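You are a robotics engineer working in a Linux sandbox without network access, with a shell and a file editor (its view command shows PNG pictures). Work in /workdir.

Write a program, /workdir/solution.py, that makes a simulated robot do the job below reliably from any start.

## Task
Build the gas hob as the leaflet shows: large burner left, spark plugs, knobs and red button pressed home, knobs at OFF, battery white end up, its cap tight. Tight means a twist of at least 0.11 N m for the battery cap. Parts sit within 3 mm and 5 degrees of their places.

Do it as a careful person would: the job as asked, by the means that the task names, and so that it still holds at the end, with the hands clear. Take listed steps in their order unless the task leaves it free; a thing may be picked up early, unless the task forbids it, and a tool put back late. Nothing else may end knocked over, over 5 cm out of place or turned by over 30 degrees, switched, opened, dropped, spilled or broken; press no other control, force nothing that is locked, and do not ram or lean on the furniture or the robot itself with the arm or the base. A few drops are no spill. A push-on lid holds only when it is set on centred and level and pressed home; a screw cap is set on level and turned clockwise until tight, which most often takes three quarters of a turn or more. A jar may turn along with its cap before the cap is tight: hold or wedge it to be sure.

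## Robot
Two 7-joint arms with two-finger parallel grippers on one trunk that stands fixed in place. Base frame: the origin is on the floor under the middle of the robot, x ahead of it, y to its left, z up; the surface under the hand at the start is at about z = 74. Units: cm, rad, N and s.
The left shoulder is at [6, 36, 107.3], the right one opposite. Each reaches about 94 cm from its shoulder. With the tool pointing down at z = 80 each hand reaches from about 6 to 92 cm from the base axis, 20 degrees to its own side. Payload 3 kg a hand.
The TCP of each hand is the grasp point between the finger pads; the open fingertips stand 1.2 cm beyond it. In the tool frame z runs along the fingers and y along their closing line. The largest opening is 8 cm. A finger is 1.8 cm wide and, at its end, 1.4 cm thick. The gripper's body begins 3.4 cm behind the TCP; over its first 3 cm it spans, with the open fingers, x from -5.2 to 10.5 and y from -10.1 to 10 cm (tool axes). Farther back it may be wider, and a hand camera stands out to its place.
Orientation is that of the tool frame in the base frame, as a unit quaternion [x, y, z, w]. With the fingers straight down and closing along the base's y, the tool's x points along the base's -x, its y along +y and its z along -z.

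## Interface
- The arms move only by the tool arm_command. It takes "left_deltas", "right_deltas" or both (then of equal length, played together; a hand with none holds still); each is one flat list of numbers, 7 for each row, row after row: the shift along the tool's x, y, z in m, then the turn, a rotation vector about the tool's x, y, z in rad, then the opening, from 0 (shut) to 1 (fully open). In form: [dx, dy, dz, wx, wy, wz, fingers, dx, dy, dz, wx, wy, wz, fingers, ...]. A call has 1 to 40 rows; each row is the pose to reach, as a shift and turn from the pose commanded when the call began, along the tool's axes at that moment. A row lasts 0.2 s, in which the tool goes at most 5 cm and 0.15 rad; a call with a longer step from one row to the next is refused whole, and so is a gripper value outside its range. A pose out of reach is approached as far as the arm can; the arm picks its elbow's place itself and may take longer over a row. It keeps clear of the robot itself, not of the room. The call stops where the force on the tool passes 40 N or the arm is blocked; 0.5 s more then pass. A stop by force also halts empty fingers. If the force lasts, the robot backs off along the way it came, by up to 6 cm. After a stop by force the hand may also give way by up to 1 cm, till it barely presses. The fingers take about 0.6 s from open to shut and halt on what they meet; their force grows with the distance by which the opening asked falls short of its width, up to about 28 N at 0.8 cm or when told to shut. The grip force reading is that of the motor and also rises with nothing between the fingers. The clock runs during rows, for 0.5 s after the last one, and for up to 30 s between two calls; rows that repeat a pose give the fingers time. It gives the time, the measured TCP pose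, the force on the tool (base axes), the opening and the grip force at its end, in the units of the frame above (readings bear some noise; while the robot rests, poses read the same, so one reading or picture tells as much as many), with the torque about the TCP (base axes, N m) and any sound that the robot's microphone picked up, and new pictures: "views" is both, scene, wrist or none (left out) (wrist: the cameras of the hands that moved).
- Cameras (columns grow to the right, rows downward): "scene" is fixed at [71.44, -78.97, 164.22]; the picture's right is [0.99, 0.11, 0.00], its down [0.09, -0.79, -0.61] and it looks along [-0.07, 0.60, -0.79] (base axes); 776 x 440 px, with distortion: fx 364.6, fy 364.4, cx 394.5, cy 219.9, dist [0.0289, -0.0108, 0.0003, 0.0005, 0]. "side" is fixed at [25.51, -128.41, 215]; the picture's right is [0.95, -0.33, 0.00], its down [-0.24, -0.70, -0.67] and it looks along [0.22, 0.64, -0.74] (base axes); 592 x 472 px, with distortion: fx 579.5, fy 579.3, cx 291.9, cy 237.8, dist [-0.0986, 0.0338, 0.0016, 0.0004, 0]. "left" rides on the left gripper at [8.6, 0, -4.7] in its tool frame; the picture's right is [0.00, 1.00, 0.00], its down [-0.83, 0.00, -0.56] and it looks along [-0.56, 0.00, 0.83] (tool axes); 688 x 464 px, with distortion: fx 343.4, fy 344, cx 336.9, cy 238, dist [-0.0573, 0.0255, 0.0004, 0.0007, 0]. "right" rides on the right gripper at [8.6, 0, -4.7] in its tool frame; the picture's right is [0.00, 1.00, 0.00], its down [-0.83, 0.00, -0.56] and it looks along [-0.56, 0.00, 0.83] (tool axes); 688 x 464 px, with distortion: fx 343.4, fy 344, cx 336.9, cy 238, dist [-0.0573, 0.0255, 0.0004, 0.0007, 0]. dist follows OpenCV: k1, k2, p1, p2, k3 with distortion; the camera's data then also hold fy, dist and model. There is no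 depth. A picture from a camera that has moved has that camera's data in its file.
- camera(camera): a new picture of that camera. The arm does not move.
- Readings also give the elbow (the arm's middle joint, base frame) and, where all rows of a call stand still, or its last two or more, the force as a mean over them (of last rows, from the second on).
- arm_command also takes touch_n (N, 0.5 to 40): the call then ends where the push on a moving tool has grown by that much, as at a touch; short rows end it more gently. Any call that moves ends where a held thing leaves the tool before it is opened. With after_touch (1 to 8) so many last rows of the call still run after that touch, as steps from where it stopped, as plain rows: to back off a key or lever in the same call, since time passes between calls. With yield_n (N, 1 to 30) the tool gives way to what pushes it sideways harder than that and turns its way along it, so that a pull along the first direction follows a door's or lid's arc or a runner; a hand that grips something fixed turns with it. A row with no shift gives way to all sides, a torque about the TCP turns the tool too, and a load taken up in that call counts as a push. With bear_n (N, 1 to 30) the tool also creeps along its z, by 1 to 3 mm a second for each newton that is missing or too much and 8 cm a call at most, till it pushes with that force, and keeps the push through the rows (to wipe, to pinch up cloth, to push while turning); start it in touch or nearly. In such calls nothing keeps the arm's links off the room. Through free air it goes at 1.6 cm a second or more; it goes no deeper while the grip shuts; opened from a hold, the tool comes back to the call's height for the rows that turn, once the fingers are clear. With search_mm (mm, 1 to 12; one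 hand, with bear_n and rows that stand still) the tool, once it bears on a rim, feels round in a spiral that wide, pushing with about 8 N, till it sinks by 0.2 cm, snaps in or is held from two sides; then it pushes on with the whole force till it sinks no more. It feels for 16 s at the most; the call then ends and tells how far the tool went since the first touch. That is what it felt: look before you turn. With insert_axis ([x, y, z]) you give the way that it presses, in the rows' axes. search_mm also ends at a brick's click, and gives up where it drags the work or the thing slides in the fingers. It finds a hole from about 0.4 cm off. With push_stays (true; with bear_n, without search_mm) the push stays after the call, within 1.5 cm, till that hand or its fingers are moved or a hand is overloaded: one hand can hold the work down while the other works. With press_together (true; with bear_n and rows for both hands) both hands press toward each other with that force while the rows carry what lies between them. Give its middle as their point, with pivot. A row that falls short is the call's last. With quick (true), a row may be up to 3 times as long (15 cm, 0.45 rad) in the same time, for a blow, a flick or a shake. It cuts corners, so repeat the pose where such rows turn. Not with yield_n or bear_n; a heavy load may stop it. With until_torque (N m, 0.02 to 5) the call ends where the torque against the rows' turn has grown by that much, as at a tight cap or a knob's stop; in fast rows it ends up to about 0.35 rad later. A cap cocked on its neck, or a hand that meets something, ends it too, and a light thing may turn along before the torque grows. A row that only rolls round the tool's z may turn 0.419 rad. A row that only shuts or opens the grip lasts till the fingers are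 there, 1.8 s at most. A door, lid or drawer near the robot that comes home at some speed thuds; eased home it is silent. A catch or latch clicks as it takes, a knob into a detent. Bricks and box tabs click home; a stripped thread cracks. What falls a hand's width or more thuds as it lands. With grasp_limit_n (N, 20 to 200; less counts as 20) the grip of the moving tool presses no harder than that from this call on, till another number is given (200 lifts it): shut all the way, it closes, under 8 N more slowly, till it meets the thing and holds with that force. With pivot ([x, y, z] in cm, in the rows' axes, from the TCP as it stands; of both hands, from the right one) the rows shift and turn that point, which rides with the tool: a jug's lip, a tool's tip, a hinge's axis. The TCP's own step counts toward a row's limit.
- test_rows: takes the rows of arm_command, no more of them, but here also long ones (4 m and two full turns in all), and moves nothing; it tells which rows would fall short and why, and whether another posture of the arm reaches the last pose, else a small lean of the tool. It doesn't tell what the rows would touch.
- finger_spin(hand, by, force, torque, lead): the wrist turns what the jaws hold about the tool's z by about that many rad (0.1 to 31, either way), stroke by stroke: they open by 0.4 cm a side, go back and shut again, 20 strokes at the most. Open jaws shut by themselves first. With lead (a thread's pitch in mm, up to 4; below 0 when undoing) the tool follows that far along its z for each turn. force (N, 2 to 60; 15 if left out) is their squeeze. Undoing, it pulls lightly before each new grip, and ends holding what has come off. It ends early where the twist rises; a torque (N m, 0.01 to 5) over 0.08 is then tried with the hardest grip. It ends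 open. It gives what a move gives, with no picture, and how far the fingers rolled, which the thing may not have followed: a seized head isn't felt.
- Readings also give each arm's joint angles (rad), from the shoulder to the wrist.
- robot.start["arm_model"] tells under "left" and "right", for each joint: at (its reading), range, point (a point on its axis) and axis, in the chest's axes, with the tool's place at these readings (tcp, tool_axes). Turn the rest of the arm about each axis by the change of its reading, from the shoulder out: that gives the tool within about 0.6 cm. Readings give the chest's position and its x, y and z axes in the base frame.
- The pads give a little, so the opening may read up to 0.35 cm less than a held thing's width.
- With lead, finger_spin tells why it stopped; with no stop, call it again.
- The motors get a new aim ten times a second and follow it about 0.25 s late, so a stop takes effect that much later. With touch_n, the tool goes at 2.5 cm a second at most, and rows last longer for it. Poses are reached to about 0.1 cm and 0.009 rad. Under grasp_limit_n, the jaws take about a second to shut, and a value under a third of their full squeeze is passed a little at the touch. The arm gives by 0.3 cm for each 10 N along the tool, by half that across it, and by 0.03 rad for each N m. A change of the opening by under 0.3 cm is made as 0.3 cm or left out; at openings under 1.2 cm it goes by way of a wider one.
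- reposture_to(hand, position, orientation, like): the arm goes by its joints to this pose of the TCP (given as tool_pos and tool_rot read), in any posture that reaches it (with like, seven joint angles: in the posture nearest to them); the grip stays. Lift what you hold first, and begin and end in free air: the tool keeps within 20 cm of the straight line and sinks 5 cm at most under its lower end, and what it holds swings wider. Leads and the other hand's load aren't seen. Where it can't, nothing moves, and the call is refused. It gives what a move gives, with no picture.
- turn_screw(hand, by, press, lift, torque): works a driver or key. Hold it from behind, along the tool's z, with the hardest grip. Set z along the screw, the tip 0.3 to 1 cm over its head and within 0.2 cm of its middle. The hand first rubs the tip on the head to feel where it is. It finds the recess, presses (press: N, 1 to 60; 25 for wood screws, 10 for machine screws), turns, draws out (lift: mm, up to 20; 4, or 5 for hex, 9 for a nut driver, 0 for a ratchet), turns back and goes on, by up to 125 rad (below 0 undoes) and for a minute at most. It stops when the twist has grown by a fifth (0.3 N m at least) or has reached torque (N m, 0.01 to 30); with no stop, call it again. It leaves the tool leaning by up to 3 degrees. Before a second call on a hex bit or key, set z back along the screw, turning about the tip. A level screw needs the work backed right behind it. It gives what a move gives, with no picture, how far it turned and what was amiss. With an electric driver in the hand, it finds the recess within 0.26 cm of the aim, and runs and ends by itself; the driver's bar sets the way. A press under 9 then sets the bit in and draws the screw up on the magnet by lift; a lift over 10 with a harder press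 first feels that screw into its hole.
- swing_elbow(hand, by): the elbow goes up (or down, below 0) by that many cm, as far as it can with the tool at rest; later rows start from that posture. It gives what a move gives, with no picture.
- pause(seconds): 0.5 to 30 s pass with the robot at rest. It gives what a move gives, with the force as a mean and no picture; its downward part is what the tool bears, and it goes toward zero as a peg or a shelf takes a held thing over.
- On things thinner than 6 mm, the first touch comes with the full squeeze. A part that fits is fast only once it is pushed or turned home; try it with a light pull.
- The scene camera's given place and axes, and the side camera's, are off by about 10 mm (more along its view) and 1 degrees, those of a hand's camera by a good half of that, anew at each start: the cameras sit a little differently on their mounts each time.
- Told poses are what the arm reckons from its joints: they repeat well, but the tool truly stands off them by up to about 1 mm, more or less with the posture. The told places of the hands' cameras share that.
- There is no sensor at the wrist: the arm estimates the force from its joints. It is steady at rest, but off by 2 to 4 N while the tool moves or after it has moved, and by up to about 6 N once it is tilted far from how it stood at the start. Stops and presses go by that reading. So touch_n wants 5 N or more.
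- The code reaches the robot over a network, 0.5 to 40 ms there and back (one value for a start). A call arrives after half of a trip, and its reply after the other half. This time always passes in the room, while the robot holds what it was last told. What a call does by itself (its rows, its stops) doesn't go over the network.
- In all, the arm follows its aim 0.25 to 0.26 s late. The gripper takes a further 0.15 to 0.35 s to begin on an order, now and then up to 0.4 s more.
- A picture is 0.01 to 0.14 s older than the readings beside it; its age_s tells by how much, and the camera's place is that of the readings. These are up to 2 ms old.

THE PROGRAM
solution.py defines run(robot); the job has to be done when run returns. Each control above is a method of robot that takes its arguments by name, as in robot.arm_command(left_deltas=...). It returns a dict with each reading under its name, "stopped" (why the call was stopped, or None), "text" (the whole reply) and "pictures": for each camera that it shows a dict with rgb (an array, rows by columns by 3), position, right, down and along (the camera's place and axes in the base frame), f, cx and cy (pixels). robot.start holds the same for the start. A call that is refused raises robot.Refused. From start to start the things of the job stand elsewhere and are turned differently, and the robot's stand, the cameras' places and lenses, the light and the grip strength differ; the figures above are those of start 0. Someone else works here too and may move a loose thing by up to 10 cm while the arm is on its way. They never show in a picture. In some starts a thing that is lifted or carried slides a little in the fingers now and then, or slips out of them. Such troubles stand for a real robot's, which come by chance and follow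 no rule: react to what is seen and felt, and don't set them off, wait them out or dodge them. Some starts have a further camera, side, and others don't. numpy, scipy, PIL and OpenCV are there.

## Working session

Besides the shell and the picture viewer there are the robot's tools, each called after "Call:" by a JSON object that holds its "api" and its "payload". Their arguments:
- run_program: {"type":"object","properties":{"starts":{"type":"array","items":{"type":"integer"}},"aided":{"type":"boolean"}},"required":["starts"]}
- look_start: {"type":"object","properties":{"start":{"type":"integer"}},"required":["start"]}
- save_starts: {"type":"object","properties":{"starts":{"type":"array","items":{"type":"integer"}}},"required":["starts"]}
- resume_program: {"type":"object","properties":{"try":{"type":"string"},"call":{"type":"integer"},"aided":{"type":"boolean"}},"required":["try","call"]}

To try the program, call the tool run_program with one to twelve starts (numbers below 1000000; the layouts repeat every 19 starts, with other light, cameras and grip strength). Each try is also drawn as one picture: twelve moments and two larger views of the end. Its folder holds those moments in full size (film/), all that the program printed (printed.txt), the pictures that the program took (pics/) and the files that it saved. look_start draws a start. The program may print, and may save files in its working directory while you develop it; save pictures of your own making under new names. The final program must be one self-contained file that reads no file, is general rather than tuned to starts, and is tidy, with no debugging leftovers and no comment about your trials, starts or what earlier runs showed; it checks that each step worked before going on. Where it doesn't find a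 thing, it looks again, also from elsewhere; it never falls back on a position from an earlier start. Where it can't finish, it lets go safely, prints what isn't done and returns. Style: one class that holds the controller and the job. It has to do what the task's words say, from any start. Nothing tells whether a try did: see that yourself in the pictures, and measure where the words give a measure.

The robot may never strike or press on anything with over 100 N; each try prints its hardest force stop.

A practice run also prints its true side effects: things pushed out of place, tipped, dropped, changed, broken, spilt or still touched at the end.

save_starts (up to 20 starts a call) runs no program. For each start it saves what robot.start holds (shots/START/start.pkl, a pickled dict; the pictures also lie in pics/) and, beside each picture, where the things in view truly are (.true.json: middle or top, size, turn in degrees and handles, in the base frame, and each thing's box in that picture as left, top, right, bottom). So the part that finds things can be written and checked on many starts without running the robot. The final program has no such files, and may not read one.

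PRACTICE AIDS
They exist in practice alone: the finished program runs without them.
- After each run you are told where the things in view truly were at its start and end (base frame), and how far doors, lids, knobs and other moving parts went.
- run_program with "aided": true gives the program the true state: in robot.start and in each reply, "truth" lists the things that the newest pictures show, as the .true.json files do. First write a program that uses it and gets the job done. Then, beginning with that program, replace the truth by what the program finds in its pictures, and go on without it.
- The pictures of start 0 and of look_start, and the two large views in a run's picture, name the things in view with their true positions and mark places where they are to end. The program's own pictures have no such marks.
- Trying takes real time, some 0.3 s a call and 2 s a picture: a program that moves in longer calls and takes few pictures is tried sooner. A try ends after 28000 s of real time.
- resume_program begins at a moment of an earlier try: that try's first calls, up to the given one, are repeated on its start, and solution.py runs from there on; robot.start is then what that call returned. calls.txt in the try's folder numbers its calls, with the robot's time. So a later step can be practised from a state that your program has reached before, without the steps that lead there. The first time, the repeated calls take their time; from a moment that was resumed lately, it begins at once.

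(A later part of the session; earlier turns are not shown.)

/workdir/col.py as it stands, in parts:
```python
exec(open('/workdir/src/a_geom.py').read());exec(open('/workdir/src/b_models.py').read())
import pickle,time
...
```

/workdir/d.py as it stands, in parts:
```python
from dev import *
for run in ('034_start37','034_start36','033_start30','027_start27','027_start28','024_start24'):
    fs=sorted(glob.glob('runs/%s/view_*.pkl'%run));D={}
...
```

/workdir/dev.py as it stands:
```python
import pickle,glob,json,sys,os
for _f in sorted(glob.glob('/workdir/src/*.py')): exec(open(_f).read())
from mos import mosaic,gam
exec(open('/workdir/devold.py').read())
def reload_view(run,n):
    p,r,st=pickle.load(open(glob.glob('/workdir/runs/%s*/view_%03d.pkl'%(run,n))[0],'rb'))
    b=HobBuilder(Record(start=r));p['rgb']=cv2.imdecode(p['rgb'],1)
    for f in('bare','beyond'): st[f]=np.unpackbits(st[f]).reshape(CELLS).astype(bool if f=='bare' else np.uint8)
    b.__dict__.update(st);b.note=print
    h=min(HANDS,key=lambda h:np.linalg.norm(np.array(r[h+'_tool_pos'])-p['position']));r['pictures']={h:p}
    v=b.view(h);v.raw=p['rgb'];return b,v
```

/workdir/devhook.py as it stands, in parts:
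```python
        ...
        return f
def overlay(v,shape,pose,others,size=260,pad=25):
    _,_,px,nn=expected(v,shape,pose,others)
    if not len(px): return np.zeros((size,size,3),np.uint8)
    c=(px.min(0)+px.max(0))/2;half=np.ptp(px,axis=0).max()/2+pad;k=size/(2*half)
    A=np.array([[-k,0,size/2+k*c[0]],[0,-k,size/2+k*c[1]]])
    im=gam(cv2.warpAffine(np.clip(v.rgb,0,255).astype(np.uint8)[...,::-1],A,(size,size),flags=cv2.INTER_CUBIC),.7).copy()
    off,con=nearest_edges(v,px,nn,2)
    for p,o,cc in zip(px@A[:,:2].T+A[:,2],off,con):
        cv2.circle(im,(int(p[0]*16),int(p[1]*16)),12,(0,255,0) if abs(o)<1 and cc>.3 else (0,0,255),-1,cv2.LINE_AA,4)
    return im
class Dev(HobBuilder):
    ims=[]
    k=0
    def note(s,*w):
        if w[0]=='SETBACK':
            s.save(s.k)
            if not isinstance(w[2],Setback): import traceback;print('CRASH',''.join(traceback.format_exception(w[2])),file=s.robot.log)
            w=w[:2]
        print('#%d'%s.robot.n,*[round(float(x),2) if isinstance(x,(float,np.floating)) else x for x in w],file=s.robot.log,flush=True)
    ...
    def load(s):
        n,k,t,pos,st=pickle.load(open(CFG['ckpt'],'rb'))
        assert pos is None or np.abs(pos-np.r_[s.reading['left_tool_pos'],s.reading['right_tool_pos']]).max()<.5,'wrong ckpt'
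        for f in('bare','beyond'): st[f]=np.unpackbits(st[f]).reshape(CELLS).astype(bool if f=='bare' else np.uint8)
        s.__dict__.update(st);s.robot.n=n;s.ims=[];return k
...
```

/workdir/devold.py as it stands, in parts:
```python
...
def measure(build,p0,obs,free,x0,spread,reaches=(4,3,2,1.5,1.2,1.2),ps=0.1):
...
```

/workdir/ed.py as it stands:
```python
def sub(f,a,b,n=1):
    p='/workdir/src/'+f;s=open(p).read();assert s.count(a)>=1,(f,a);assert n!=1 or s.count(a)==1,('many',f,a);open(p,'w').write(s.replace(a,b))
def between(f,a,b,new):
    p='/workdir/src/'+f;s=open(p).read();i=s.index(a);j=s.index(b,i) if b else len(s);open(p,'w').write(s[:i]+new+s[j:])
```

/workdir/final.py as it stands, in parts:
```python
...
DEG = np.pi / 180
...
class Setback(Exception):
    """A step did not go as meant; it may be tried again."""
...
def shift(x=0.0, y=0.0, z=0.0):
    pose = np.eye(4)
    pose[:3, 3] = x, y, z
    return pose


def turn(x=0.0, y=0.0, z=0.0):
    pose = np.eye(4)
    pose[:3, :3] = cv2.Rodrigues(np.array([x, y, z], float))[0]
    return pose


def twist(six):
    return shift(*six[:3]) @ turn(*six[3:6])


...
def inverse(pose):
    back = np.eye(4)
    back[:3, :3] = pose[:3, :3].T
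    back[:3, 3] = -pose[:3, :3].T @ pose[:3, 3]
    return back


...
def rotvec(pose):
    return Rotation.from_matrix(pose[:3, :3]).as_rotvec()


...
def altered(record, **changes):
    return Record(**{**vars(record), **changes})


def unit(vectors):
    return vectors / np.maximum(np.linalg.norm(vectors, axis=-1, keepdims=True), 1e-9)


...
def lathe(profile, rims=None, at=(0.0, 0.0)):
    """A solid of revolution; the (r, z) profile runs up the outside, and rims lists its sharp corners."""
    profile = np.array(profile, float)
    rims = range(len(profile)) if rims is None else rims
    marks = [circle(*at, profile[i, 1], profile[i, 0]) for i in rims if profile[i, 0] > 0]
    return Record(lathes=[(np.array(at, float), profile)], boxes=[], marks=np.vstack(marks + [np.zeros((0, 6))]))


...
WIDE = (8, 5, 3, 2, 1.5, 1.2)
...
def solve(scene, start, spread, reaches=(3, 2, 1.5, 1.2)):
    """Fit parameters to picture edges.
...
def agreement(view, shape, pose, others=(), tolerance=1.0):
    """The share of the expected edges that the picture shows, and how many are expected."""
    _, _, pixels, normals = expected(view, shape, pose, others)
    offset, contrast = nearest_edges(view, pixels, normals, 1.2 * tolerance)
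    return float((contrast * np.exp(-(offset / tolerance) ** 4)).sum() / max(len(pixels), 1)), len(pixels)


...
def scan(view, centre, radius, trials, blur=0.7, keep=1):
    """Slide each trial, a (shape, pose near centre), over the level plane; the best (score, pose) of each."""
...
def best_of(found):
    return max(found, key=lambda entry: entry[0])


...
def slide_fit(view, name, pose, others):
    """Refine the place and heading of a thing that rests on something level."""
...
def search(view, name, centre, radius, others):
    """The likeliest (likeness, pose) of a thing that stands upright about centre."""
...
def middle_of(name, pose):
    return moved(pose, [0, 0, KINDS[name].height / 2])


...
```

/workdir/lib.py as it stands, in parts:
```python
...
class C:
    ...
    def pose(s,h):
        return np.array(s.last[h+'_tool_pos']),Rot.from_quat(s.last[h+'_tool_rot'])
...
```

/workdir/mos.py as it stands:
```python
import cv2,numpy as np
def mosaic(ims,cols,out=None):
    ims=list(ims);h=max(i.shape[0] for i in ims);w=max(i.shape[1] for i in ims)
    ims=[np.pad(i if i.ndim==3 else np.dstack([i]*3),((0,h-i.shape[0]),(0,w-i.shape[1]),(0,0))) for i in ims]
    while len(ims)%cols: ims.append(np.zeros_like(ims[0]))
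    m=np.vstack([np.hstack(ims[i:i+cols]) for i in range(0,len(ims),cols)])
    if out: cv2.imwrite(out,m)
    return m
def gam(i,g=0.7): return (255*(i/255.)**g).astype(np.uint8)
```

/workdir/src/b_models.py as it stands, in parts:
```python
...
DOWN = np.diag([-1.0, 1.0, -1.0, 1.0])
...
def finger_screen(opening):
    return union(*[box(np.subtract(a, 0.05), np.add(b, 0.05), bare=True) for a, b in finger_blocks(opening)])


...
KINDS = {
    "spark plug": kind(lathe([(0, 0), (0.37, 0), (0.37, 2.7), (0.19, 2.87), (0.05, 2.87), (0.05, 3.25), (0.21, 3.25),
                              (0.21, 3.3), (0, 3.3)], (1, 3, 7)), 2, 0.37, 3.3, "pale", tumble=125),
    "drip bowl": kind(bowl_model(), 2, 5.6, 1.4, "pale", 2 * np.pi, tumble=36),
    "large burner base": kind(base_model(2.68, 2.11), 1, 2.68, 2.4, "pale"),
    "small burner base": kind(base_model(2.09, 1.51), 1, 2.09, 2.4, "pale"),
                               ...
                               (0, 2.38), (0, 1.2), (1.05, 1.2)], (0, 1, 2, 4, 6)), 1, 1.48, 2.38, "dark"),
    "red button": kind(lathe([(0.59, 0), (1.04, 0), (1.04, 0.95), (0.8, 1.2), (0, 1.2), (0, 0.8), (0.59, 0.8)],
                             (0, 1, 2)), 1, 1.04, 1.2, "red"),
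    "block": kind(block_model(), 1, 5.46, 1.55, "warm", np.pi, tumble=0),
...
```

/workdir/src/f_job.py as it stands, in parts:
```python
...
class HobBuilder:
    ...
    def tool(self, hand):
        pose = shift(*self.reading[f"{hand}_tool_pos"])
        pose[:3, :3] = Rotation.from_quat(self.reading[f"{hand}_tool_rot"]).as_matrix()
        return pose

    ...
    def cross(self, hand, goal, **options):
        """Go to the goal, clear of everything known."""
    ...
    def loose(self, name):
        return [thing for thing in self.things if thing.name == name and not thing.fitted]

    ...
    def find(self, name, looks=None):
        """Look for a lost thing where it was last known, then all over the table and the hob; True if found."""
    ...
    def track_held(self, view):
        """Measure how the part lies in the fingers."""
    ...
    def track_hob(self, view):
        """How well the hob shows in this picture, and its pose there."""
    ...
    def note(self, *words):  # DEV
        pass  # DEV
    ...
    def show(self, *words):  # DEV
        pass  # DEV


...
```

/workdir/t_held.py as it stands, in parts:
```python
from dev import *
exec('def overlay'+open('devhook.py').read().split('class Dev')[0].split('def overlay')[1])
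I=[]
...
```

View /workdir/v/a.png

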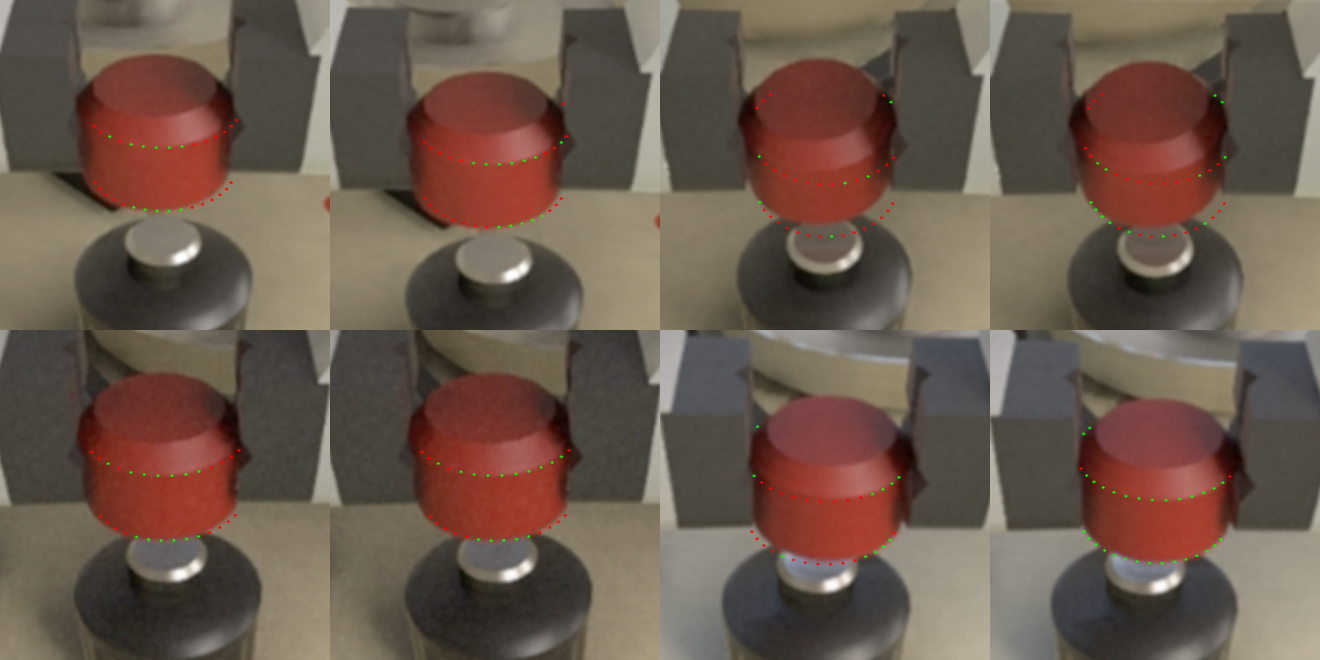

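```bash
cd /workdir && cat > slides.py <<'E'
import glob,re,sys,numpy as np,collections
S=collections.defaultdict(list)
for f in sorted(sum([glob.glob('runs/%s*/log.txt'%p) for p in sys.argv[1:]],[])):
    name=None;prev=None
    for l in open(f):
        m=re.match(r'#\d+ plan ([a-z ]+?) (left|right)',l)
        if m: name=m[1];prev=None
        m=re.match(r'#(\d+) held 0.0 ([\d.]+) \[(.*?)\] \[(.*?)\]',l)
        if m:
            t=np.array(m[3].split(),float);w=np.array(m[4].split(),float);S[name].append(float(m[2]))
            if np.abs(t).max()>.17 or np.abs(w).max()>3: print(f.split('/')[1],m[1],name,m[2],t,w)
for k,v in S.items(): print(k,len(v),np.percentile(v,[0,10,50,90]).round(2))
E
python3 slides.py 024 027 028 033 034_start36 036
```

```text
028_start29 387 small flame ring 0.74 [-0.   -0.    0.28] [ 0.1 -0.3  0.6]
028_start29 463 pan support 0.75 [ 0.36 -0.    0.35] [-0.1  4.6  0.2]
028_start29 505 bezel 0.84 [ 0.34  0.03 -0.3 ] [-0.2  1.4  2.2]
028_start29 1004 red button 0.98 [-0.04 -0.    0.44] [0.  1.5 0.1]
028_start30 319 bezel 0.7 [ 0.03 -0.    0.  ] [ 0.3 -4.3 -0.4]
028_start30 327 bezel 0.69 [-0.06 -0.01 -0.12] [  0.7 -11.    1.4]
028_start30 347 bezel 0.95 [ 0.03  0.   -0.07] [ 0.1 -4.9 -0. ]
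028_start30 493 battery 0.9 [-0.18 -0.02 -0.01] [ 0.3 -1.8  0. ]
028_start30 603 red button 0.56 [ 0.28 -0.   -0.12] [ 0.1 24.4 -0.3]
028_start30 604 red button 0.93 [-0.97  0.02  0.47] [ -0.1 -15.7  -1. ]
028_start30 638 red button 0.63 [-0.25  0.01  0.74] [-0.2 22.1  0.5]
028_start30 639 red button 0.7 [ 0.84 -0.01  0.89] [ 0.1  6.6 -0.6]
028_start30 652 red button 0.65 [-1.6  -0.   -0.07] [  0.  -24.1   0.4]
033_start30 438 bezel 0.97 [ 0.24  0.   -0.15] [-0.   0.1  0.2]
034_start36 344 knob 0.9 [-0.06  0.02  0.5 ] [-0.1 -1.3 -0.2]
036_start38 123 large flame ring 0.88 [ 0.22  0.02 -0.18] [-0.   0.3  0.1]
036_start39 87 large burner base 0.9 [0.31 0.02 0.54] [-0.   4.6 -0.2]
036_start56 269 knob 0.9 [-0.3   0.06 -0.03] [ 0.2 -0.3 -1.1]
036_start56 360 red button 0.61 [-0.49  0.03  0.6 ] [ 0.1 11.5 -1.4]
036_start56 406 red button 0.49 [-0.58  0.04  0.31] [-0.   5.4 -1.6]
spark plug 12 [0.78 0.82 0.91 0.97]
drip bowl 15 [0.81 0.82 0.9  0.94]
large burner base 8 [0.85 0.86 0.9  0.95]
large flame ring 8 [0.68 0.69 0.76 0.82]
small flame ring 9 [0.69 0.71 0.76 0.83]
large burner cap 9 [0.76 0.78 0.84 0.86]
small burner cap 9 [0.7  0.75 0.85 0.9 ]
pan support 17 [0.73 0.75 0.77 0.81]
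bezel 26 [0.65 0.7  0.87 0.94]
knob 14 [0.82 0.86 0.88 0.91]
battery cap 8 [0.69 0.75 0.82 0.87]
red button 21 [0.43 0.56 0.7  0.94]
small burner base 6 [0.83 0.86 0.9  0.9 ]
battery 5 [0.84 0.84 0.87 0.89]
```

```bash
cd /workdir && grep -n "def measure" -A32 devold.py; sed -n 1,25p m_knob.py
```

```text
18:def measure(build,p0,obs,free,x0,spread,reaches=(4,3,2,1.5,1.2,1.2),ps=0.1):
19-    names=list(free);x=np.r_[x0,[p0[n] for n in names]].astype(float);s0=x.copy();sp=np.r_[spread,np.full(len(names),ps)];n0=len(x0)
20-    P=lambda x:dict(p0,**dict(zip(names,x[n0:])))
21-    for reach in reaches:
22-        sh=build(P(x));F=[]
23-        for v,c,pose,o in obs(x[:n0]):
24-            seen,pts,px,nn=expected(v,sh,pose,o,c);off,con=nearest_edges(v,px,nn,reach);F.append((seen,px+off[:,None]*nn,nn,con))
25-        def mis(x):
26-            sh=build(P(x));R=[]
27-            for (v,c,pose,o),(seen,g,nn,_) in zip(obs(x[:n0]),F):
28-                m=outline0(sh,moved(inverse(pose),c[:3,3]))
29-                if len(m)!=len(seen): return None
30-                R.append(((project(v,moved(pose,m[seen,:3]),c)-g)*nn).sum(1))
31-            return np.concatenate(R)
32-        m=mis(x);con=np.concatenate([f[3] for f in F]);J=[]
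33-        for e in np.eye(len(x)):
34-            a=mis(x+1e-4*e)
35-            J.append((a-m)/1e-4 if a is not None else (m-mis(x-1e-4*e))/1e-4)
36-        J=np.array(J).T;st=np.zeros(len(x))
37-        for _ in range(5):
38-            w=con/(1+((m+J@st)/(.35*reach))**2)**2;H=J.T@(w[:,None]*J)+np.diag(sp**-2.)
39-            st=-np.linalg.solve(H,J.T@(w*m)+(x-s0)/sp**2)
40-        x+=st
41-    sd=np.sqrt(np.diag(np.linalg.inv(H)))
42-    print('  ',' '.join(f'{n}={a:.3f}({b:.2f})' for n,a,b in zip(names,x[n0:],sd[n0:])),'| w',(w.sum()/len(w)).round(2))
43-    return x[:n0],P(x)
44-def outline0(shape,eye):
45-    global hidden
46-    h=hidden;hidden=lambda s,p,e,skip=0:np.zeros(len(p),bool)
47-    try: return outline(shape,eye)[0]
48-    finally: hidden=h
49-def data(s):
50-    out={}
from dev import *
cal=pickle.load(open('cal9.pkl','rb'))
O=[]
for s in STARTS:
    D=data(s);t=[t for t in truth(s) if t['name']=='hob knob'][0]
    P=flat(*t['centre'][:2],74,(t['yaw']+90)*DEG)
    L=[]
    for (h,tag),v in D.items():
        mount(v,cal[s,h][0])
        c=moved(P,[[0,0,1.2]])
        if unscreened(v,c).all() and inside(v,project(v,c),50).all(): L.append((np.linalg.norm(v.pose[:3,3]-c[0]),v))
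    L.sort(key=lambda e:e[0])
    O+=[(v,P) for d,v in L[:2]]
def knob(p):
    g=Record(**p);return union(lathe([(0,0),(g.r,0),(g.r,g.h),(0,g.h)]),box((-g.l,-g.w,g.h),(g.l,g.w,g.mid),spacing=.25),box((-g.l2,-g.w2,g.mid),(g.l2,g.w2,g.top),spacing=.25),drawn(line((g.a,g.m,g.top+.03),(g.b,g.m,g.top+.03),8),line((g.a,-g.m,g.top+.03),(g.b,-g.m,g.top+.03),8),line((g.a,g.m,g.top+.03),(g.a,-g.m,g.top+.03),3),line((g.b,g.m,g.top+.03),(g.b,-g.m,g.top+.03),3)))
p=dict(r=1.65,h=.65,l=1.6,w=.55,mid=1.55,l2=1.5,w2=.48,top=2.4,a=.3,b=1.55,m=.16)
sh=knob(p)
O=[(v,fit_pose([v],sh,best_of(scan(v,P[:3,3],.8,[(sh,P)]))[1],(.3,.3,.05,0,0,.02),reaches=(6,4,3,2))) for v,P in O]
n=len(O)
obs=lambda x:[(v,v.pose,P@flat(*x[4*i:4*i+4]),()) for i,(v,P) in enumerate(O)]
p=dict(r=1.72,h=.78,l=1.58,w=.6,mid=1.42,l2=1.52,w2=.48,top=2.4,a=.25,b=1.55,m=.18)
x,p=measure(knob,p,obs,["r","h","l","w","mid","w2","a"],np.zeros(4*n),[.2,.2,.05,.03]*n,(4,3,2,1.5),.3)
x,p=measure(knob,p,obs,list(p),x,[.2,.2,.05,.03]*n,(1.5,1.2,1.2,1.,1.),.3)
mosaic([overlay(v,[(knob(p),H,())],240,cam=c) for v,c,H,_ in obs(x)],6,'v/a.png')
```

```bash
cd /workdir && cat > t_depth.py <<'E'
from dev import *
import re,collections
rows=[]
for f in sorted(sum([glob.glob('runs/%s*/log.txt'%p) for p in sys.argv[1:]],[])):
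    run=f.split('/')[1];fresh=False
    for l in open(f):
        if ' gripped ' in l: fresh=True
        m=re.match(r'#(\d+) held 0.0',l)
        if m and fresh:
            fresh=False;b,v=reload_view(run,int(m[1]));h=b.held
            if h is None or h.hold.fixed: continue
            shape=KINDS[h.name].shape;p0=h.pose.copy()
            x=solve(lambda x: [(v, v.pose, shape, v.tool @ twist(x) @ p0, ())],np.zeros(6),(0.1, 0.03, 0.03, 0.01, 0.05, 0.03), WIDE);p1=twist(x)@p0
            y=solve(lambda x: [(v, v.pose, shape, v.tool @ twist(x) @ p1, ())],np.zeros(6),(2, 0.1, 2, 0.003, 0.003, 0.003), (3,2,1.5,1.2,1.2));p2=twist(y)@p1
            ray=unit(middle_of(h.name,p0)-(inverse(v.tool)@v.pose)[:3,3]);d=middle_of(h.name,p2)-middle_of(h.name,p0)
            rows.append((run[-2:]+h.hand[0],h.name,d@ray,d@np.cross([0,1,0],ray),d[1],agreement(v,shape,v.tool@p2,tolerance=1.5)[0],run,int(m[1])))
pickle.dump(rows,open('depth.pkl','wb'))
hands=sorted({r[0] for r in rows})
print(' '*18,' '.join('%11s'%h for h in hands))
for n in KINDS:
    print('%18s'%n,' '.join('%11s'%','.join('%.2f'%r[2] for r in rows if r[0]==h and r[1]==n)[:11] for h in hands),'| %.2f'%np.median([r[2] for r in rows if r[1]==n] or [0]))
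print('%18s'%'median',' '.join('%11.2f'%np.median([r[2] for r in rows if r[0]==h]) for h in hands))
print('%18s'%'across',' '.join('%11.2f'%np.median([r[3] for r in rows if r[0]==h]) for h in hands))
print('%18s'%'y',' '.join('%11.2f'%np.median([r[4] for r in rows if r[0]==h]) for h in hands))
E
python3 t_depth.py 036 027
```

```text
                           38l         38r         39l         39r         40l         40r         56l         56r
        spark plug        0.10        0.09        0.08       -0.01        0.10        0.02               0.06,0.01 | 0.07
         drip bowl       -0.05        0.06        0.03        0.08       -0.03        0.01       -0.03       -0.04 | -0.01
 large burner base                   -0.03                    0.00                   -0.01                   -0.06 | -0.02
 small burner base                   -0.09        0.02                    0.09                    0.02             | 0.02
  large flame ring       -0.06                   -0.04                   -0.10                   -0.06             | -0.06
  small flame ring                    0.01                    0.01                   -0.01                   -0.04 | -0.00
  large burner cap                    0.06                    0.06                   -0.03              -0.02,0.03 | 0.03
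  small burner cap                   -0.07       -0.03                   -0.00                   -0.07             | -0.05
       pan support       -0.06       -0.08       -0.03        0.00       -0.00       -0.06       -0.04       -0.02 | -0.03
             bezel        0.00       -0.08       -0.09       -0.04             -0.04,-0.05       -0.06       -0.17 | -0.05
              knob       -0.06       -0.08              -0.09,0.03 -0.02,-0.00                    0.24       -0.06 | -0.04
           battery                    0.03       -0.01                    0.04                                0.02 | 0.03
       battery cap                   -0.02                   -0.03                   -0.00                   -0.04 | -0.02
        red button        0.00                    0.06                    0.02              -0.19,0.01             | 0.01
             block                                                                                                 | 0.00
            median       -0.05       -0.03       -0.01        0.00       -0.00       -0.01       -0.04       -0.03
            across       -0.03       -0.00       -0.01       -0.03       -0.01       -0.00       -0.04       -0.00
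                 y        0.00        0.03       -0.06        0.03        0.01       -0.02        0.08        0.02
```

```bash
cd /workdir && cat > m_button.py <<'E'
from dev import *
import re
exec('def overlay2'+open('devhook.py').read().split('class Dev')[0].split('def overlay')[1])
O=[]
for run in ['036_start38','036_start39','036_start40','036_start56','034_start37','034_start36','033_start30']:
    L=open(glob.glob('runs/%s/log.txt'%run)[0]).read();i=L.find('plan red button')
    if i<0: continue
    L=L[i:];m=re.search(r'#(\d+) held',L);c=re.search(r'#(\d+) close look',L)
    if not m: continue
    b,v=reload_view(run,int(m[1]));O.append((v,v.tool@b.held.pose,1))
    b,v=reload_view(run,int(c[1]));O.append((v,slide_fit(v,'red button',b.loose('red button')[0].pose,()),0))
def button(p):
    g=Record(**p);return lathe([(0.59,0),(g.r0,0),(g.r1,g.h1),(g.r2,g.h2),(0,g.h2),(0,.8),(.59,.8)],(0,1,2,3))
p=dict(r0=1.02,r1=1.04,h1=.95,r2=.75,h2=1.2)
for v,_,_ in O: v.screens=[(finger_screen(v.opening+.3),v.tool)]
n=len(O)
obs=lambda x:[(v,v.pose,shift(*x[3*i:3*i+3])@P,()) for i,(v,P,_) in enumerate(O)]
sp=np.concatenate([[.06,.06,.02 if h else .01] for _,_,h in O])
x,p=measure(button,p,obs,list(p),np.zeros(3*n),sp,(6,4,3,2,1.5),.1)
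x,p=measure(button,p,obs,list(p),x,sp,(2,1.5,1.2,1.2),.1)
print(x.reshape(-1,3).round(2))
mosaic([overlay2(v,button(p),H,(),260,12) for v,c,H,_ in obs(x)],6,'v/a.png')
E
python3 m_button.py
```

```text
   r0=1.030(0.00) r1=1.041(0.00) h1=0.958(0.01) r2=0.794(0.00) h2=1.219(0.01) | w 0.64
   r0=1.032(0.01) r1=1.041(0.00) h1=0.956(0.01) r2=0.794(0.00) h2=1.216(0.01) | w 0.6
[[ 0.02  0.07  0.  ]
 [-0.   -0.    0.  ]
 [ 0.   -0.08  0.01]
 [-0.   -0.    0.  ]
 [ 0.   -0.   -0.02]
 [-0.   -0.   -0.  ]
 [ 0.06  0.09  0.02]
 [-0.    0.    0.  ]
 [ 0.06  0.02  0.  ]
 [-0.    0.    0.  ]
 [ 0.   -0.09  0.  ]
 [-0.01 -0.    0.  ]
 [ 0.04  0.02 -0.  ]
 [ 0.    0.   -0.  ]]
```

View /workdir/v/a.png

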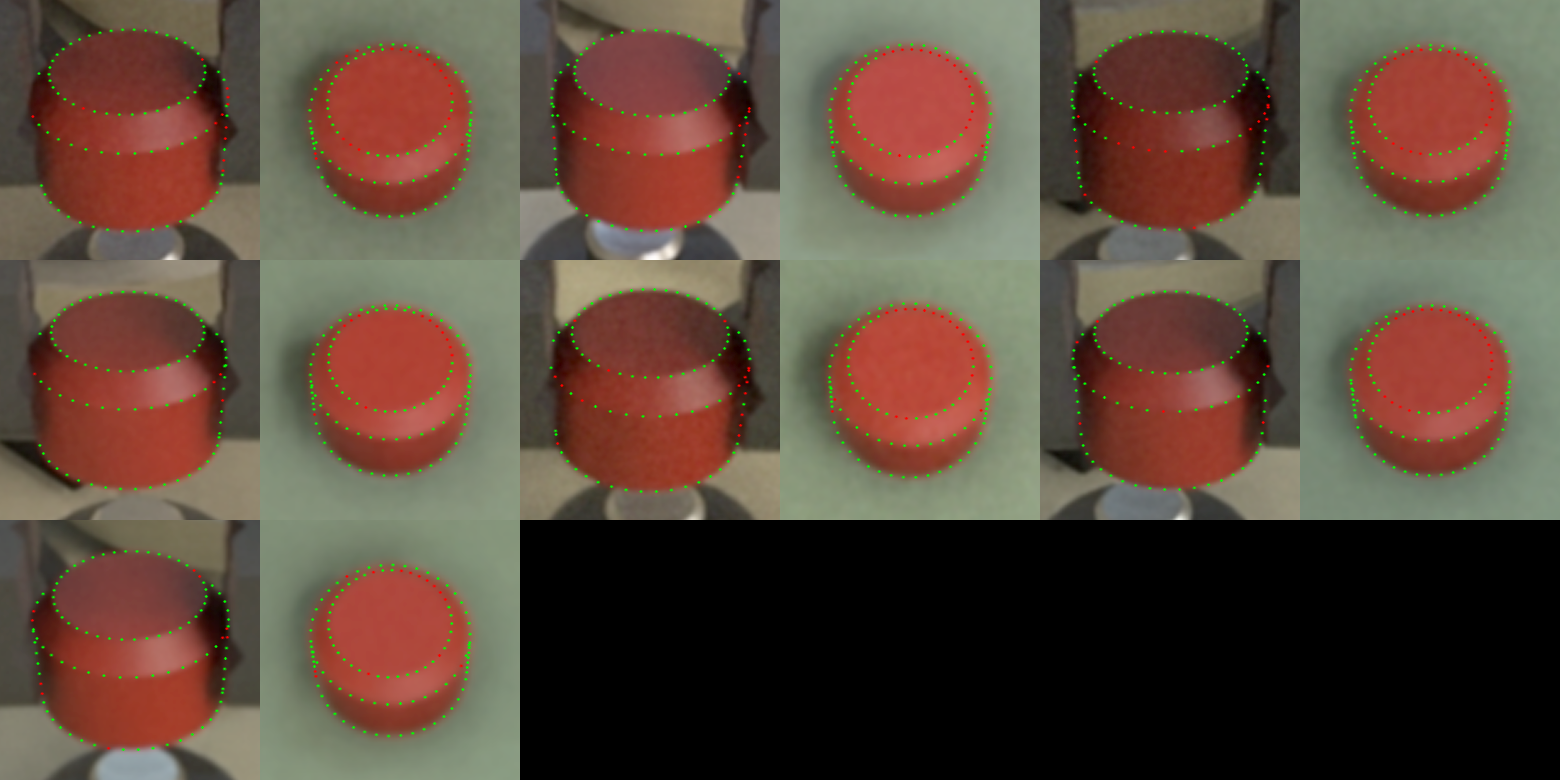

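```bash
cd /workdir && python3 - <<'E'
import sys; sys.path.insert(0,'/workdir')
from ed import *
sub('b_models.py','''(1.04, 0.95), (0.8, 1.2), (0, 1.2), (0, 0.8), (0.59, 0.8)],
                             (0, 1, 2)), 1, 1.04, 1.2, "red"),''','''(1.04, 0.95), (0.79, 1.21), (0, 1.21), (0, 0.8), (0.59, 0.8)],
                             (0, 1, 2, 3)), 1, 1.04, 1.2, "red"),''')
E
cat > t_held2.py <<'E'
from dev import *
exec('def overlay'+open('devhook.py').read().split('class Dev')[0].split('def overlay')[1])
rows=pickle.load(open('depth.pkl','rb'));I=[]
for name in sys.argv[1].split(','):
    for r in [r for r in rows if r[1]==name][:int(sys.argv[2])]:
        b,v=reload_view(r[6],r[7]);h=b.held;shape=KINDS[name].shape;p0=h.pose
        v.screens=[(finger_screen(v.opening+.3),v.tool)]
        x=solve(lambda x: [(v, v.pose, shape, v.tool @ twist(x) @ p0, ())],np.zeros(6),(0.1, 0.08, 0.03, 0.01, 0.05, 0.03), WIDE)
        im=overlay(v,shape,v.tool@twist(x)@p0,(),int(sys.argv[3]),12);cv2.putText(im,'%s %.2f'%(r[0],agreement(v,shape,v.tool@twist(x)@p0,tolerance=1.5)[0]),(2,14),0,.5,(255,255,0));I.append(im)
mosaic(I,1600//int(sys.argv[3]),'v/a.png')
E
python3 t_held2.py "large flame ring,small flame ring,bezel,large burner cap,battery cap,knob" 2 400
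```

```text
(no output)
```

View /workdir/v/a.png

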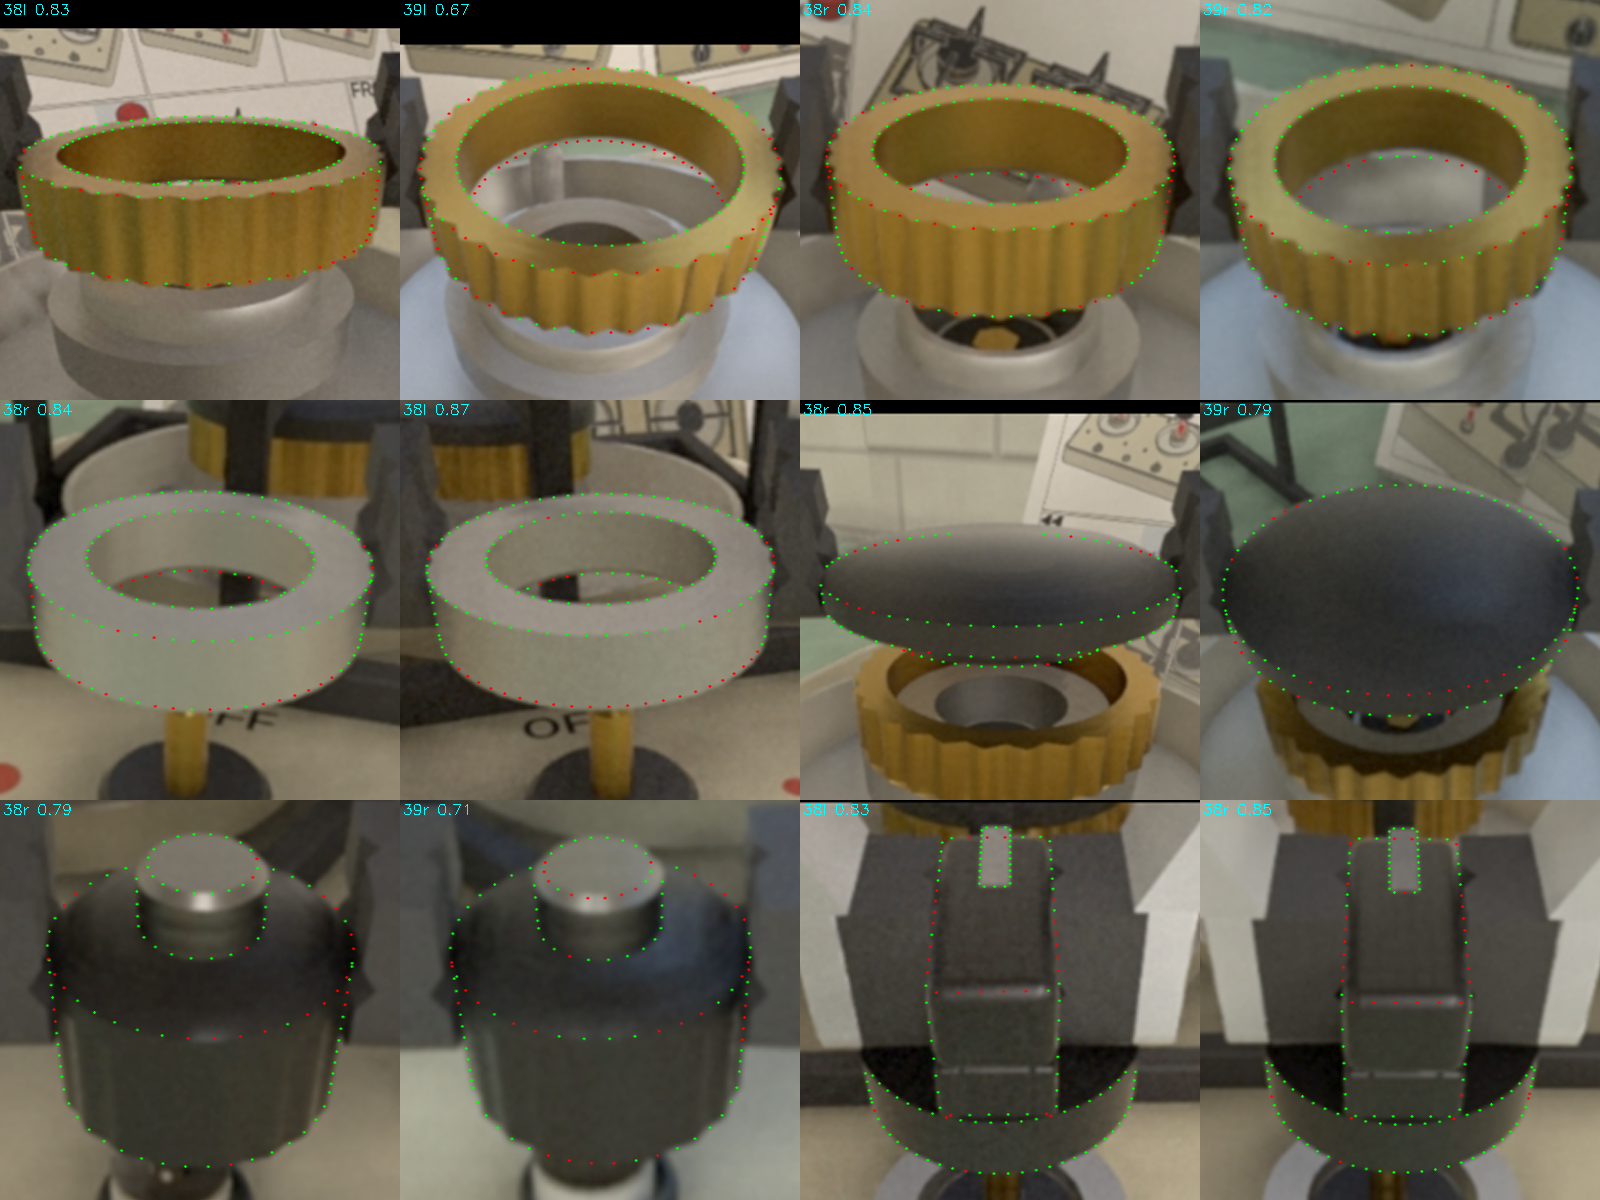

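```bash
cd /workdir && cat > heldviews.py <<'E'
from dev import *
import re
out=[];seen=set()
for f in sorted(glob.glob('runs/0[23]*/log.txt')):
    run=f.split('/')[1];fresh=False
    if run<'027': continue
    for l in open(f):
        if ' gripped ' in l: fresh=True
        m=re.match(r'#(\d+) held 0.0 ([\d.]+) \[(.*?)\] \[(.*?)\]',l)
        if m and fresh:
            fresh=False
            try: b,v=reload_view(run,int(m[1]))
            except Exception as e: continue
            if b.held is None: continue
            out.append((run,int(m[1]),b.held.name,b.held.hold.fixed,float(m[2]),np.array(m[3].split(),float),np.array(m[4].split(),float)))
pickle.dump(out,open('heldviews.pkl','wb'));print(len(out),sorted({o[0] for o in out}))
E
python3 heldviews.py
python3 - <<'E'
import sys; sys.path.insert(0,'/workdir')
from ed import *
between('f_job.py','''    def track_held(self, view):''','''    def track_hob(self''','''    def track_held(self, view):
        """Measure how the part lies in the fingers; a slide has to be borne out the better, the longer it is."""
        held, shape = self.held, KINDS[self.held.name].shape
        view = altered(view, screens=[(finger_screen(view.opening + 0.3), view.tool)])

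        def fitted(start, spread, reaches):
            x = solve(lambda x: [(view, view.pose, shape, view.tool @ twist(x) @ start, ())],
                      np.zeros(6), spread, reaches)
            pose = twist(x) @ start
            along, _, down = middle_of(held.name, pose) - middle_of(held.name, held.pose)
            score = agreement(view, shape, view.tool @ pose, tolerance=1.5)[0]
            return score - 0.3 * abs(along) - 0.3 * max(-down, 0), score, pose

        fits = [fitted(held.pose, (0.1, 0.08, 0.03, 0.01, 0.05, 0.03), WIDE)]
        if fits[0][0] < 0.8:
            plumb, found = altered(view, pose=DOWN @ inverse(view.tool) @ view.pose), []
            for z in np.arange(-0.3, 1.0, 0.15):
                poses = [DOWN @ shift(z=z + 0.7) @ turn(y=pitch * DEG) @ shift(z=-0.7) @ held.pose
                         for pitch in range(-24, 25, 6)]
                found.append(best_of(scan(plumb, poses[4][:3, 3], 0.6, [(shape, pose) for pose in poses])))
            for _, start in found:
                merit, score, pose = fitted(DOWN @ start, (0.1, 0.08, 0.1, 0.01, 0.1, 0.05), (4, 3, 2, 1.5, 1.2))
                fits.append((merit - 0.05, score, pose))
        _, score, pose = best_of(fits)
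        self.note("held", 0.0, score, (pose - held.pose)[:3, 3].round(2), (rotvec(pose @ inverse(held.pose)) / DEG).round(1))
        self.show(view, held.name, view.tool @ pose, ())
        if score < 0.48:
            raise Setback(f"the {held.name} does not lie in the fingers as it should")
        held.pose = pose

''')
E
cat > t_held3.py <<'E'
from dev import *
import collections
exec('def overlay'+open('devhook.py').read().split('class Dev')[0].split('def overlay')[1])
H=pickle.load(open('heldviews.pkl','rb'));I=[];S=collections.defaultdict(list)
for run,n,name,fixed,sc,t,w in H:
    b,v=reload_view(run,n);p0=b.held.pose.copy();got=[];b.note=lambda *a:got.append(a);b.show=lambda *a:got.append(a)
    try: b.track_held(v)
    except Setback: pass
    p=inverse(v.tool)@got[1][2];d=middle_of(name,p)-middle_of(name,p0);S[name].append((got[0][2],*np.abs(d)))
    if np.abs(d).max()>.14 or np.abs(got[0][4]).max()>3 or np.abs(t).max()>.17 or got[0][2]<.62:
        g=v.tool[2,:3]*-1
        print(run,n,name,'F'*fixed,'old',sc,t,w[1],'| new %.2f'%got[0][2],got[0][3],'mid',d.round(2),got[0][4],'g',g.round(1))
        im=overlay(got[1][0],KINDS[name].shape,got[1][2],(),260,14);cv2.putText(im,'%s %d'%(run[-2:],n),(2,14),0,.5,(255,255,0));I.append(im)
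for k,v in S.items(): print(k,len(v),np.percentile(np.array(v)[:,0],[0,10,50]).round(2),np.median(v,axis=0)[1:].round(2))
mosaic(I[:24],6,'v/a.png')
E
time python3 t_held3.py
```

```text
189 ['028_start29', '028_start30', '029_start29', '030_start30', '033_start30', '034_start36', '034_start37', '036_start38', '036_start39', '036_start40', '036_start56']
028_start29 387 small flame ring  old 0.74 [-0.   -0.    0.28] -0.3 | new 0.72 [0.04 0.04 0.3 ] mid [0.04 0.04 0.3 ] [ 0.1 -0.1  0.6] g [-0.2 -0.   1. ]
028_start29 463 pan support  old 0.75 [ 0.36 -0.    0.35] 4.6 | new 0.76 [ 0.38 -0.01  0.35] mid [ 0.17 -0.01  0.36] [-0.1  4.7  0.2] g [ 0. -0.  1.]
028_start29 488 bezel  old 0.82 [0.07 0.01 0.  ] -0.4 | new 0.91 [ 0.13  0.02 -0.15] mid [ 0.13  0.02 -0.15] [-0.   0.1  0.2] g [0.3 0.  0.9]
028_start29 505 bezel  old 0.84 [ 0.34  0.03 -0.3 ] 1.4 | new 0.74 [-0.06  0.05 -0.03] mid [-0.07  0.04 -0.02] [-0.4  1.1  1.9] g [0.5 0.  0.9]
028_start29 1004 red button  old 0.98 [-0.04 -0.    0.44] 1.5 | new 0.95 [-0.07  0.03  0.26] mid [-0.06  0.03  0.26] [ 0.  -0.4 -0.1] g [0. 0. 1.]
028_start30 319 bezel  old 0.7 [ 0.03 -0.    0.  ] -4.3 | new 0.66 [-0.1   0.04 -0.  ] mid [-0.06  0.04 -0.01] [-0.1 -5.   0.1] g [0.2 0.  1. ]
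028_start30 493 battery  old 0.9 [-0.18 -0.02 -0.01] -1.8 | new 0.83 [-0.14 -0.01  0.  ] mid [-0.06 -0.    0.  ] [ 0.3 -1.7  0. ] g [0. 0. 1.]
028_start30 638 red button  old 0.63 [-0.25  0.01  0.74] 22.1 | new 0.48 [-0.1   0.15  0.93] mid [-0.09  0.14  0.93] [-0.  -1.1  0.5] g [0.3 0.  0.9]
033_start30 438 bezel  old 0.97 [ 0.24  0.   -0.15] 0.1 | new 0.80 [-0.06  0.01 -0.02] mid [-0.06  0.01 -0.02] [ 0.  -0.2 -0.1] g [0.3 0.  0.9]
034_start36 344 knob  old 0.9 [-0.06  0.02  0.5 ] -1.3 | new 0.87 [-0.03  0.01  0.44] mid [-0.02  0.    0.44] [-0.1 -0.4  0.1] g [ 0. -0.  1.]
034_start37 31 spark plug  old 0.71 [-0.27 -0.01 -0.01] -4.7 | new 0.82 [-0.1  -0.01 -0.  ] mid [-0.05  0.   -0.  ] [ 0.3 -1.8  0. ] g [ 0. -0.  1.]
034_start37 78 drip bowl  old 0.86 [ 0.17  0.01 -0.34] -0.3 | new 0.86 [-0.03 -0.04 -0.02] mid [-0.03 -0.04 -0.02] [-0.1 -0.1  0.2] g [-0. -0.  1.]
034_start37 98 drip bowl  old 0.89 [ 0.17  0.   -0.32] -0.1 | new 0.88 [ 0.02 -0.    0.03] mid [ 0.02 -0.    0.03] [ 0.1  0.  -0.1] g [-0.  0.  1.]
034_start37 134 drip bowl  old 0.84 [ 0.26  0.01 -0.32] 0.3 | new 0.84 [-0.05  0.04  0.01] mid [-0.05  0.04  0.01] [-0.   0.3  0. ] g [-0.1  0.   1. ]
034_start37 170 drip bowl  old 0.87 [ 0.21  0.03 -0.29] -0.0 | new 0.88 [-0.02 -0.03  0.01] mid [-0.02 -0.03  0.01] [-0.4 -0.   0.1] g [-0.  0.  1.]
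034_start37 206 large burner base  old 0.93 [ 0.21  0.01 -0.38] -0.2 | new 0.94 [ 0.03 -0.02 -0.04] mid [ 0.03 -0.02 -0.04] [-0.2 -0.   0. ] g [ 0. -0.  1.]
034_start37 272 small flame ring  old 0.81 [ 0.17  0.01 -0.33] -0.6 | new 0.81 [-0.02 -0.01 -0.  ] mid [-0.02 -0.01 -0.  ] [ 0.1 -0.5  0. ] g [ 0. -0.  1.]
034_start37 287 large burner cap  old 0.91 [ 0.14  0.01 -0.3 ] 0.1 | new 0.86 [-0.01  0.01  0.01] mid [-0.02  0.01  0.01] [-0.   0.5 -0. ] g [ 0. -0.  1.]
034_start37 359 small burner cap  old 0.86 [ 0.17  0.01 -0.34] 0.2 | new 0.84 [-0.01  0.03  0.  ] mid [-0.02  0.03  0.  ] [-0.1  0.6 -0. ] g [-0.  0.  1.]
034_start37 387 pan support  old 0.78 [ 0.18  0.   -0.35] -0.2 | new 0.78 [ 0.01 -0.06 -0.02] mid [ 0.01 -0.06 -0.02] [ 0.1 -0.1 -0. ] g [ 0. -0.  1.]
034_start37 419 pan support  old 0.73 [ 0.19  0.03 -0.32] -0.2 | new 0.75 [ 0.03 -0.01  0.01] mid [ 0.04 -0.03  0.01] [-0.3 -0.2 -0. ] g [ 0. -0.  1.]
034_start37 451 pan support  old 0.72 [ 0.21  0.02 -0.33] -0.3 | new 0.70 [-0.01  0.05  0.02] mid [0.01 0.05 0.02] [-0.  -0.4  0.1] g [0. 0. 1.]
034_start37 481 pan support  old 0.76 [ 0.16 -0.   -0.34] -0.2 | new 0.77 [-0.06  0.04 -0.01] mid [-0.05  0.05 -0.01] [ 0.2 -0.3  0.3] g [0. 0. 1.]
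034_start37 523 bezel  old 0.92 [ 0.23  0.01 -0.38] -0.3 | new 0.91 [ 0.03 -0.01 -0.01] mid [ 0.03 -0.01 -0.01] [ 0.  -0.2 -0. ] g [ 0.2 -0.   1. ]
034_start37 568 bezel  old 0.96 [ 0.24  0.01 -0.36] -0.2 | new 0.93 [ 0.   -0.02 -0.02] mid [ 0.   -0.02 -0.02] [ 0.  -0.2  0. ] g [0.2 0.  1. ]
034_start37 600 bezel  old 0.94 [ 0.23  0.   -0.36] -0.3 | new 0.90 [ 0.01 -0.03 -0.01] mid [ 0.01 -0.03 -0.01] [-0.  -0.2  0.1] g [ 0.2 -0.   1. ]
036_start38 123 large flame ring  old 0.88 [ 0.22  0.02 -0.18] 0.3 | new 0.83 [-0.02  0.05 -0.03] mid [-0.02  0.05 -0.03] [ 0.  -0.1 -0.1] g [ 0.3 -0.   0.9]
036_start39 87 large burner base  old 0.9 [0.31 0.02 0.54] 4.6 | new 0.89 [0.22 0.02 0.61] mid [0.13 0.03 0.64] [-0.   4.4 -0.2] g [ 0.3 -0.   0.9]
036_start56 269 knob  old 0.9 [-0.3   0.06 -0.03] -0.3 | new 0.88 [-0.3   0.06 -0.03] mid [-0.29  0.06 -0.03] [ 0.2 -0.3 -1. ] g [-0.2  0.   1. ]
036_start56 360 red button  old 0.61 [-0.49  0.03  0.6 ] 11.5 | new 0.94 [ 0.02  0.1  -0.02] mid [ 0.02  0.1  -0.02] [ 0.1 -0.1  0. ] g [-0. -0.  1.]
036_start56 406 red button  old 0.49 [-0.58  0.04  0.31] 5.4 | new 0.89 [-0.08  0.13 -0.15] mid [-0.08  0.14 -0.15] [ 0.3 -0.2  1.1] g [-0.2  0.   1. ]
spark plug 18 [0.77 0.81 0.84] [0.06 0.01 0.01]
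drip bowl 24 [0.81 0.83 0.89] [0.03 0.03 0.02]
large burner base 11 [0.83 0.85 0.9 ] [0.05 0.03 0.02]
large flame ring 9 [0.67 0.67 0.73] [0.04 0.05 0.02]
small flame ring 10 [0.68 0.71 0.76] [0.03 0.01 0.01]
large burner cap 11 [0.73 0.78 0.83] [0.02 0.03 0.01]
small burner cap 11 [0.78 0.78 0.85] [0.02 0.03 0.01]
pan support 21 [0.7  0.73 0.76] [0.02 0.03 0.02]
bezel 24 [0.66 0.75 0.85] [0.03 0.03 0.02]
knob 15 [0.82 0.83 0.85] [0.03 0.02 0.01]
battery cap 9 [0.71 0.71 0.79] [0.01 0.04 0.01]
red button 12 [0.48 0.69 0.91] [0.03 0.06 0.01]
small burner base 9 [0.82 0.84 0.88] [0.04 0.04 0.02]
battery 5 [0.79 0.8  0.82] [0.04 0.03 0.  ]
real	0m48.623s
user	0m46.868s
sys	0m3.551s
```

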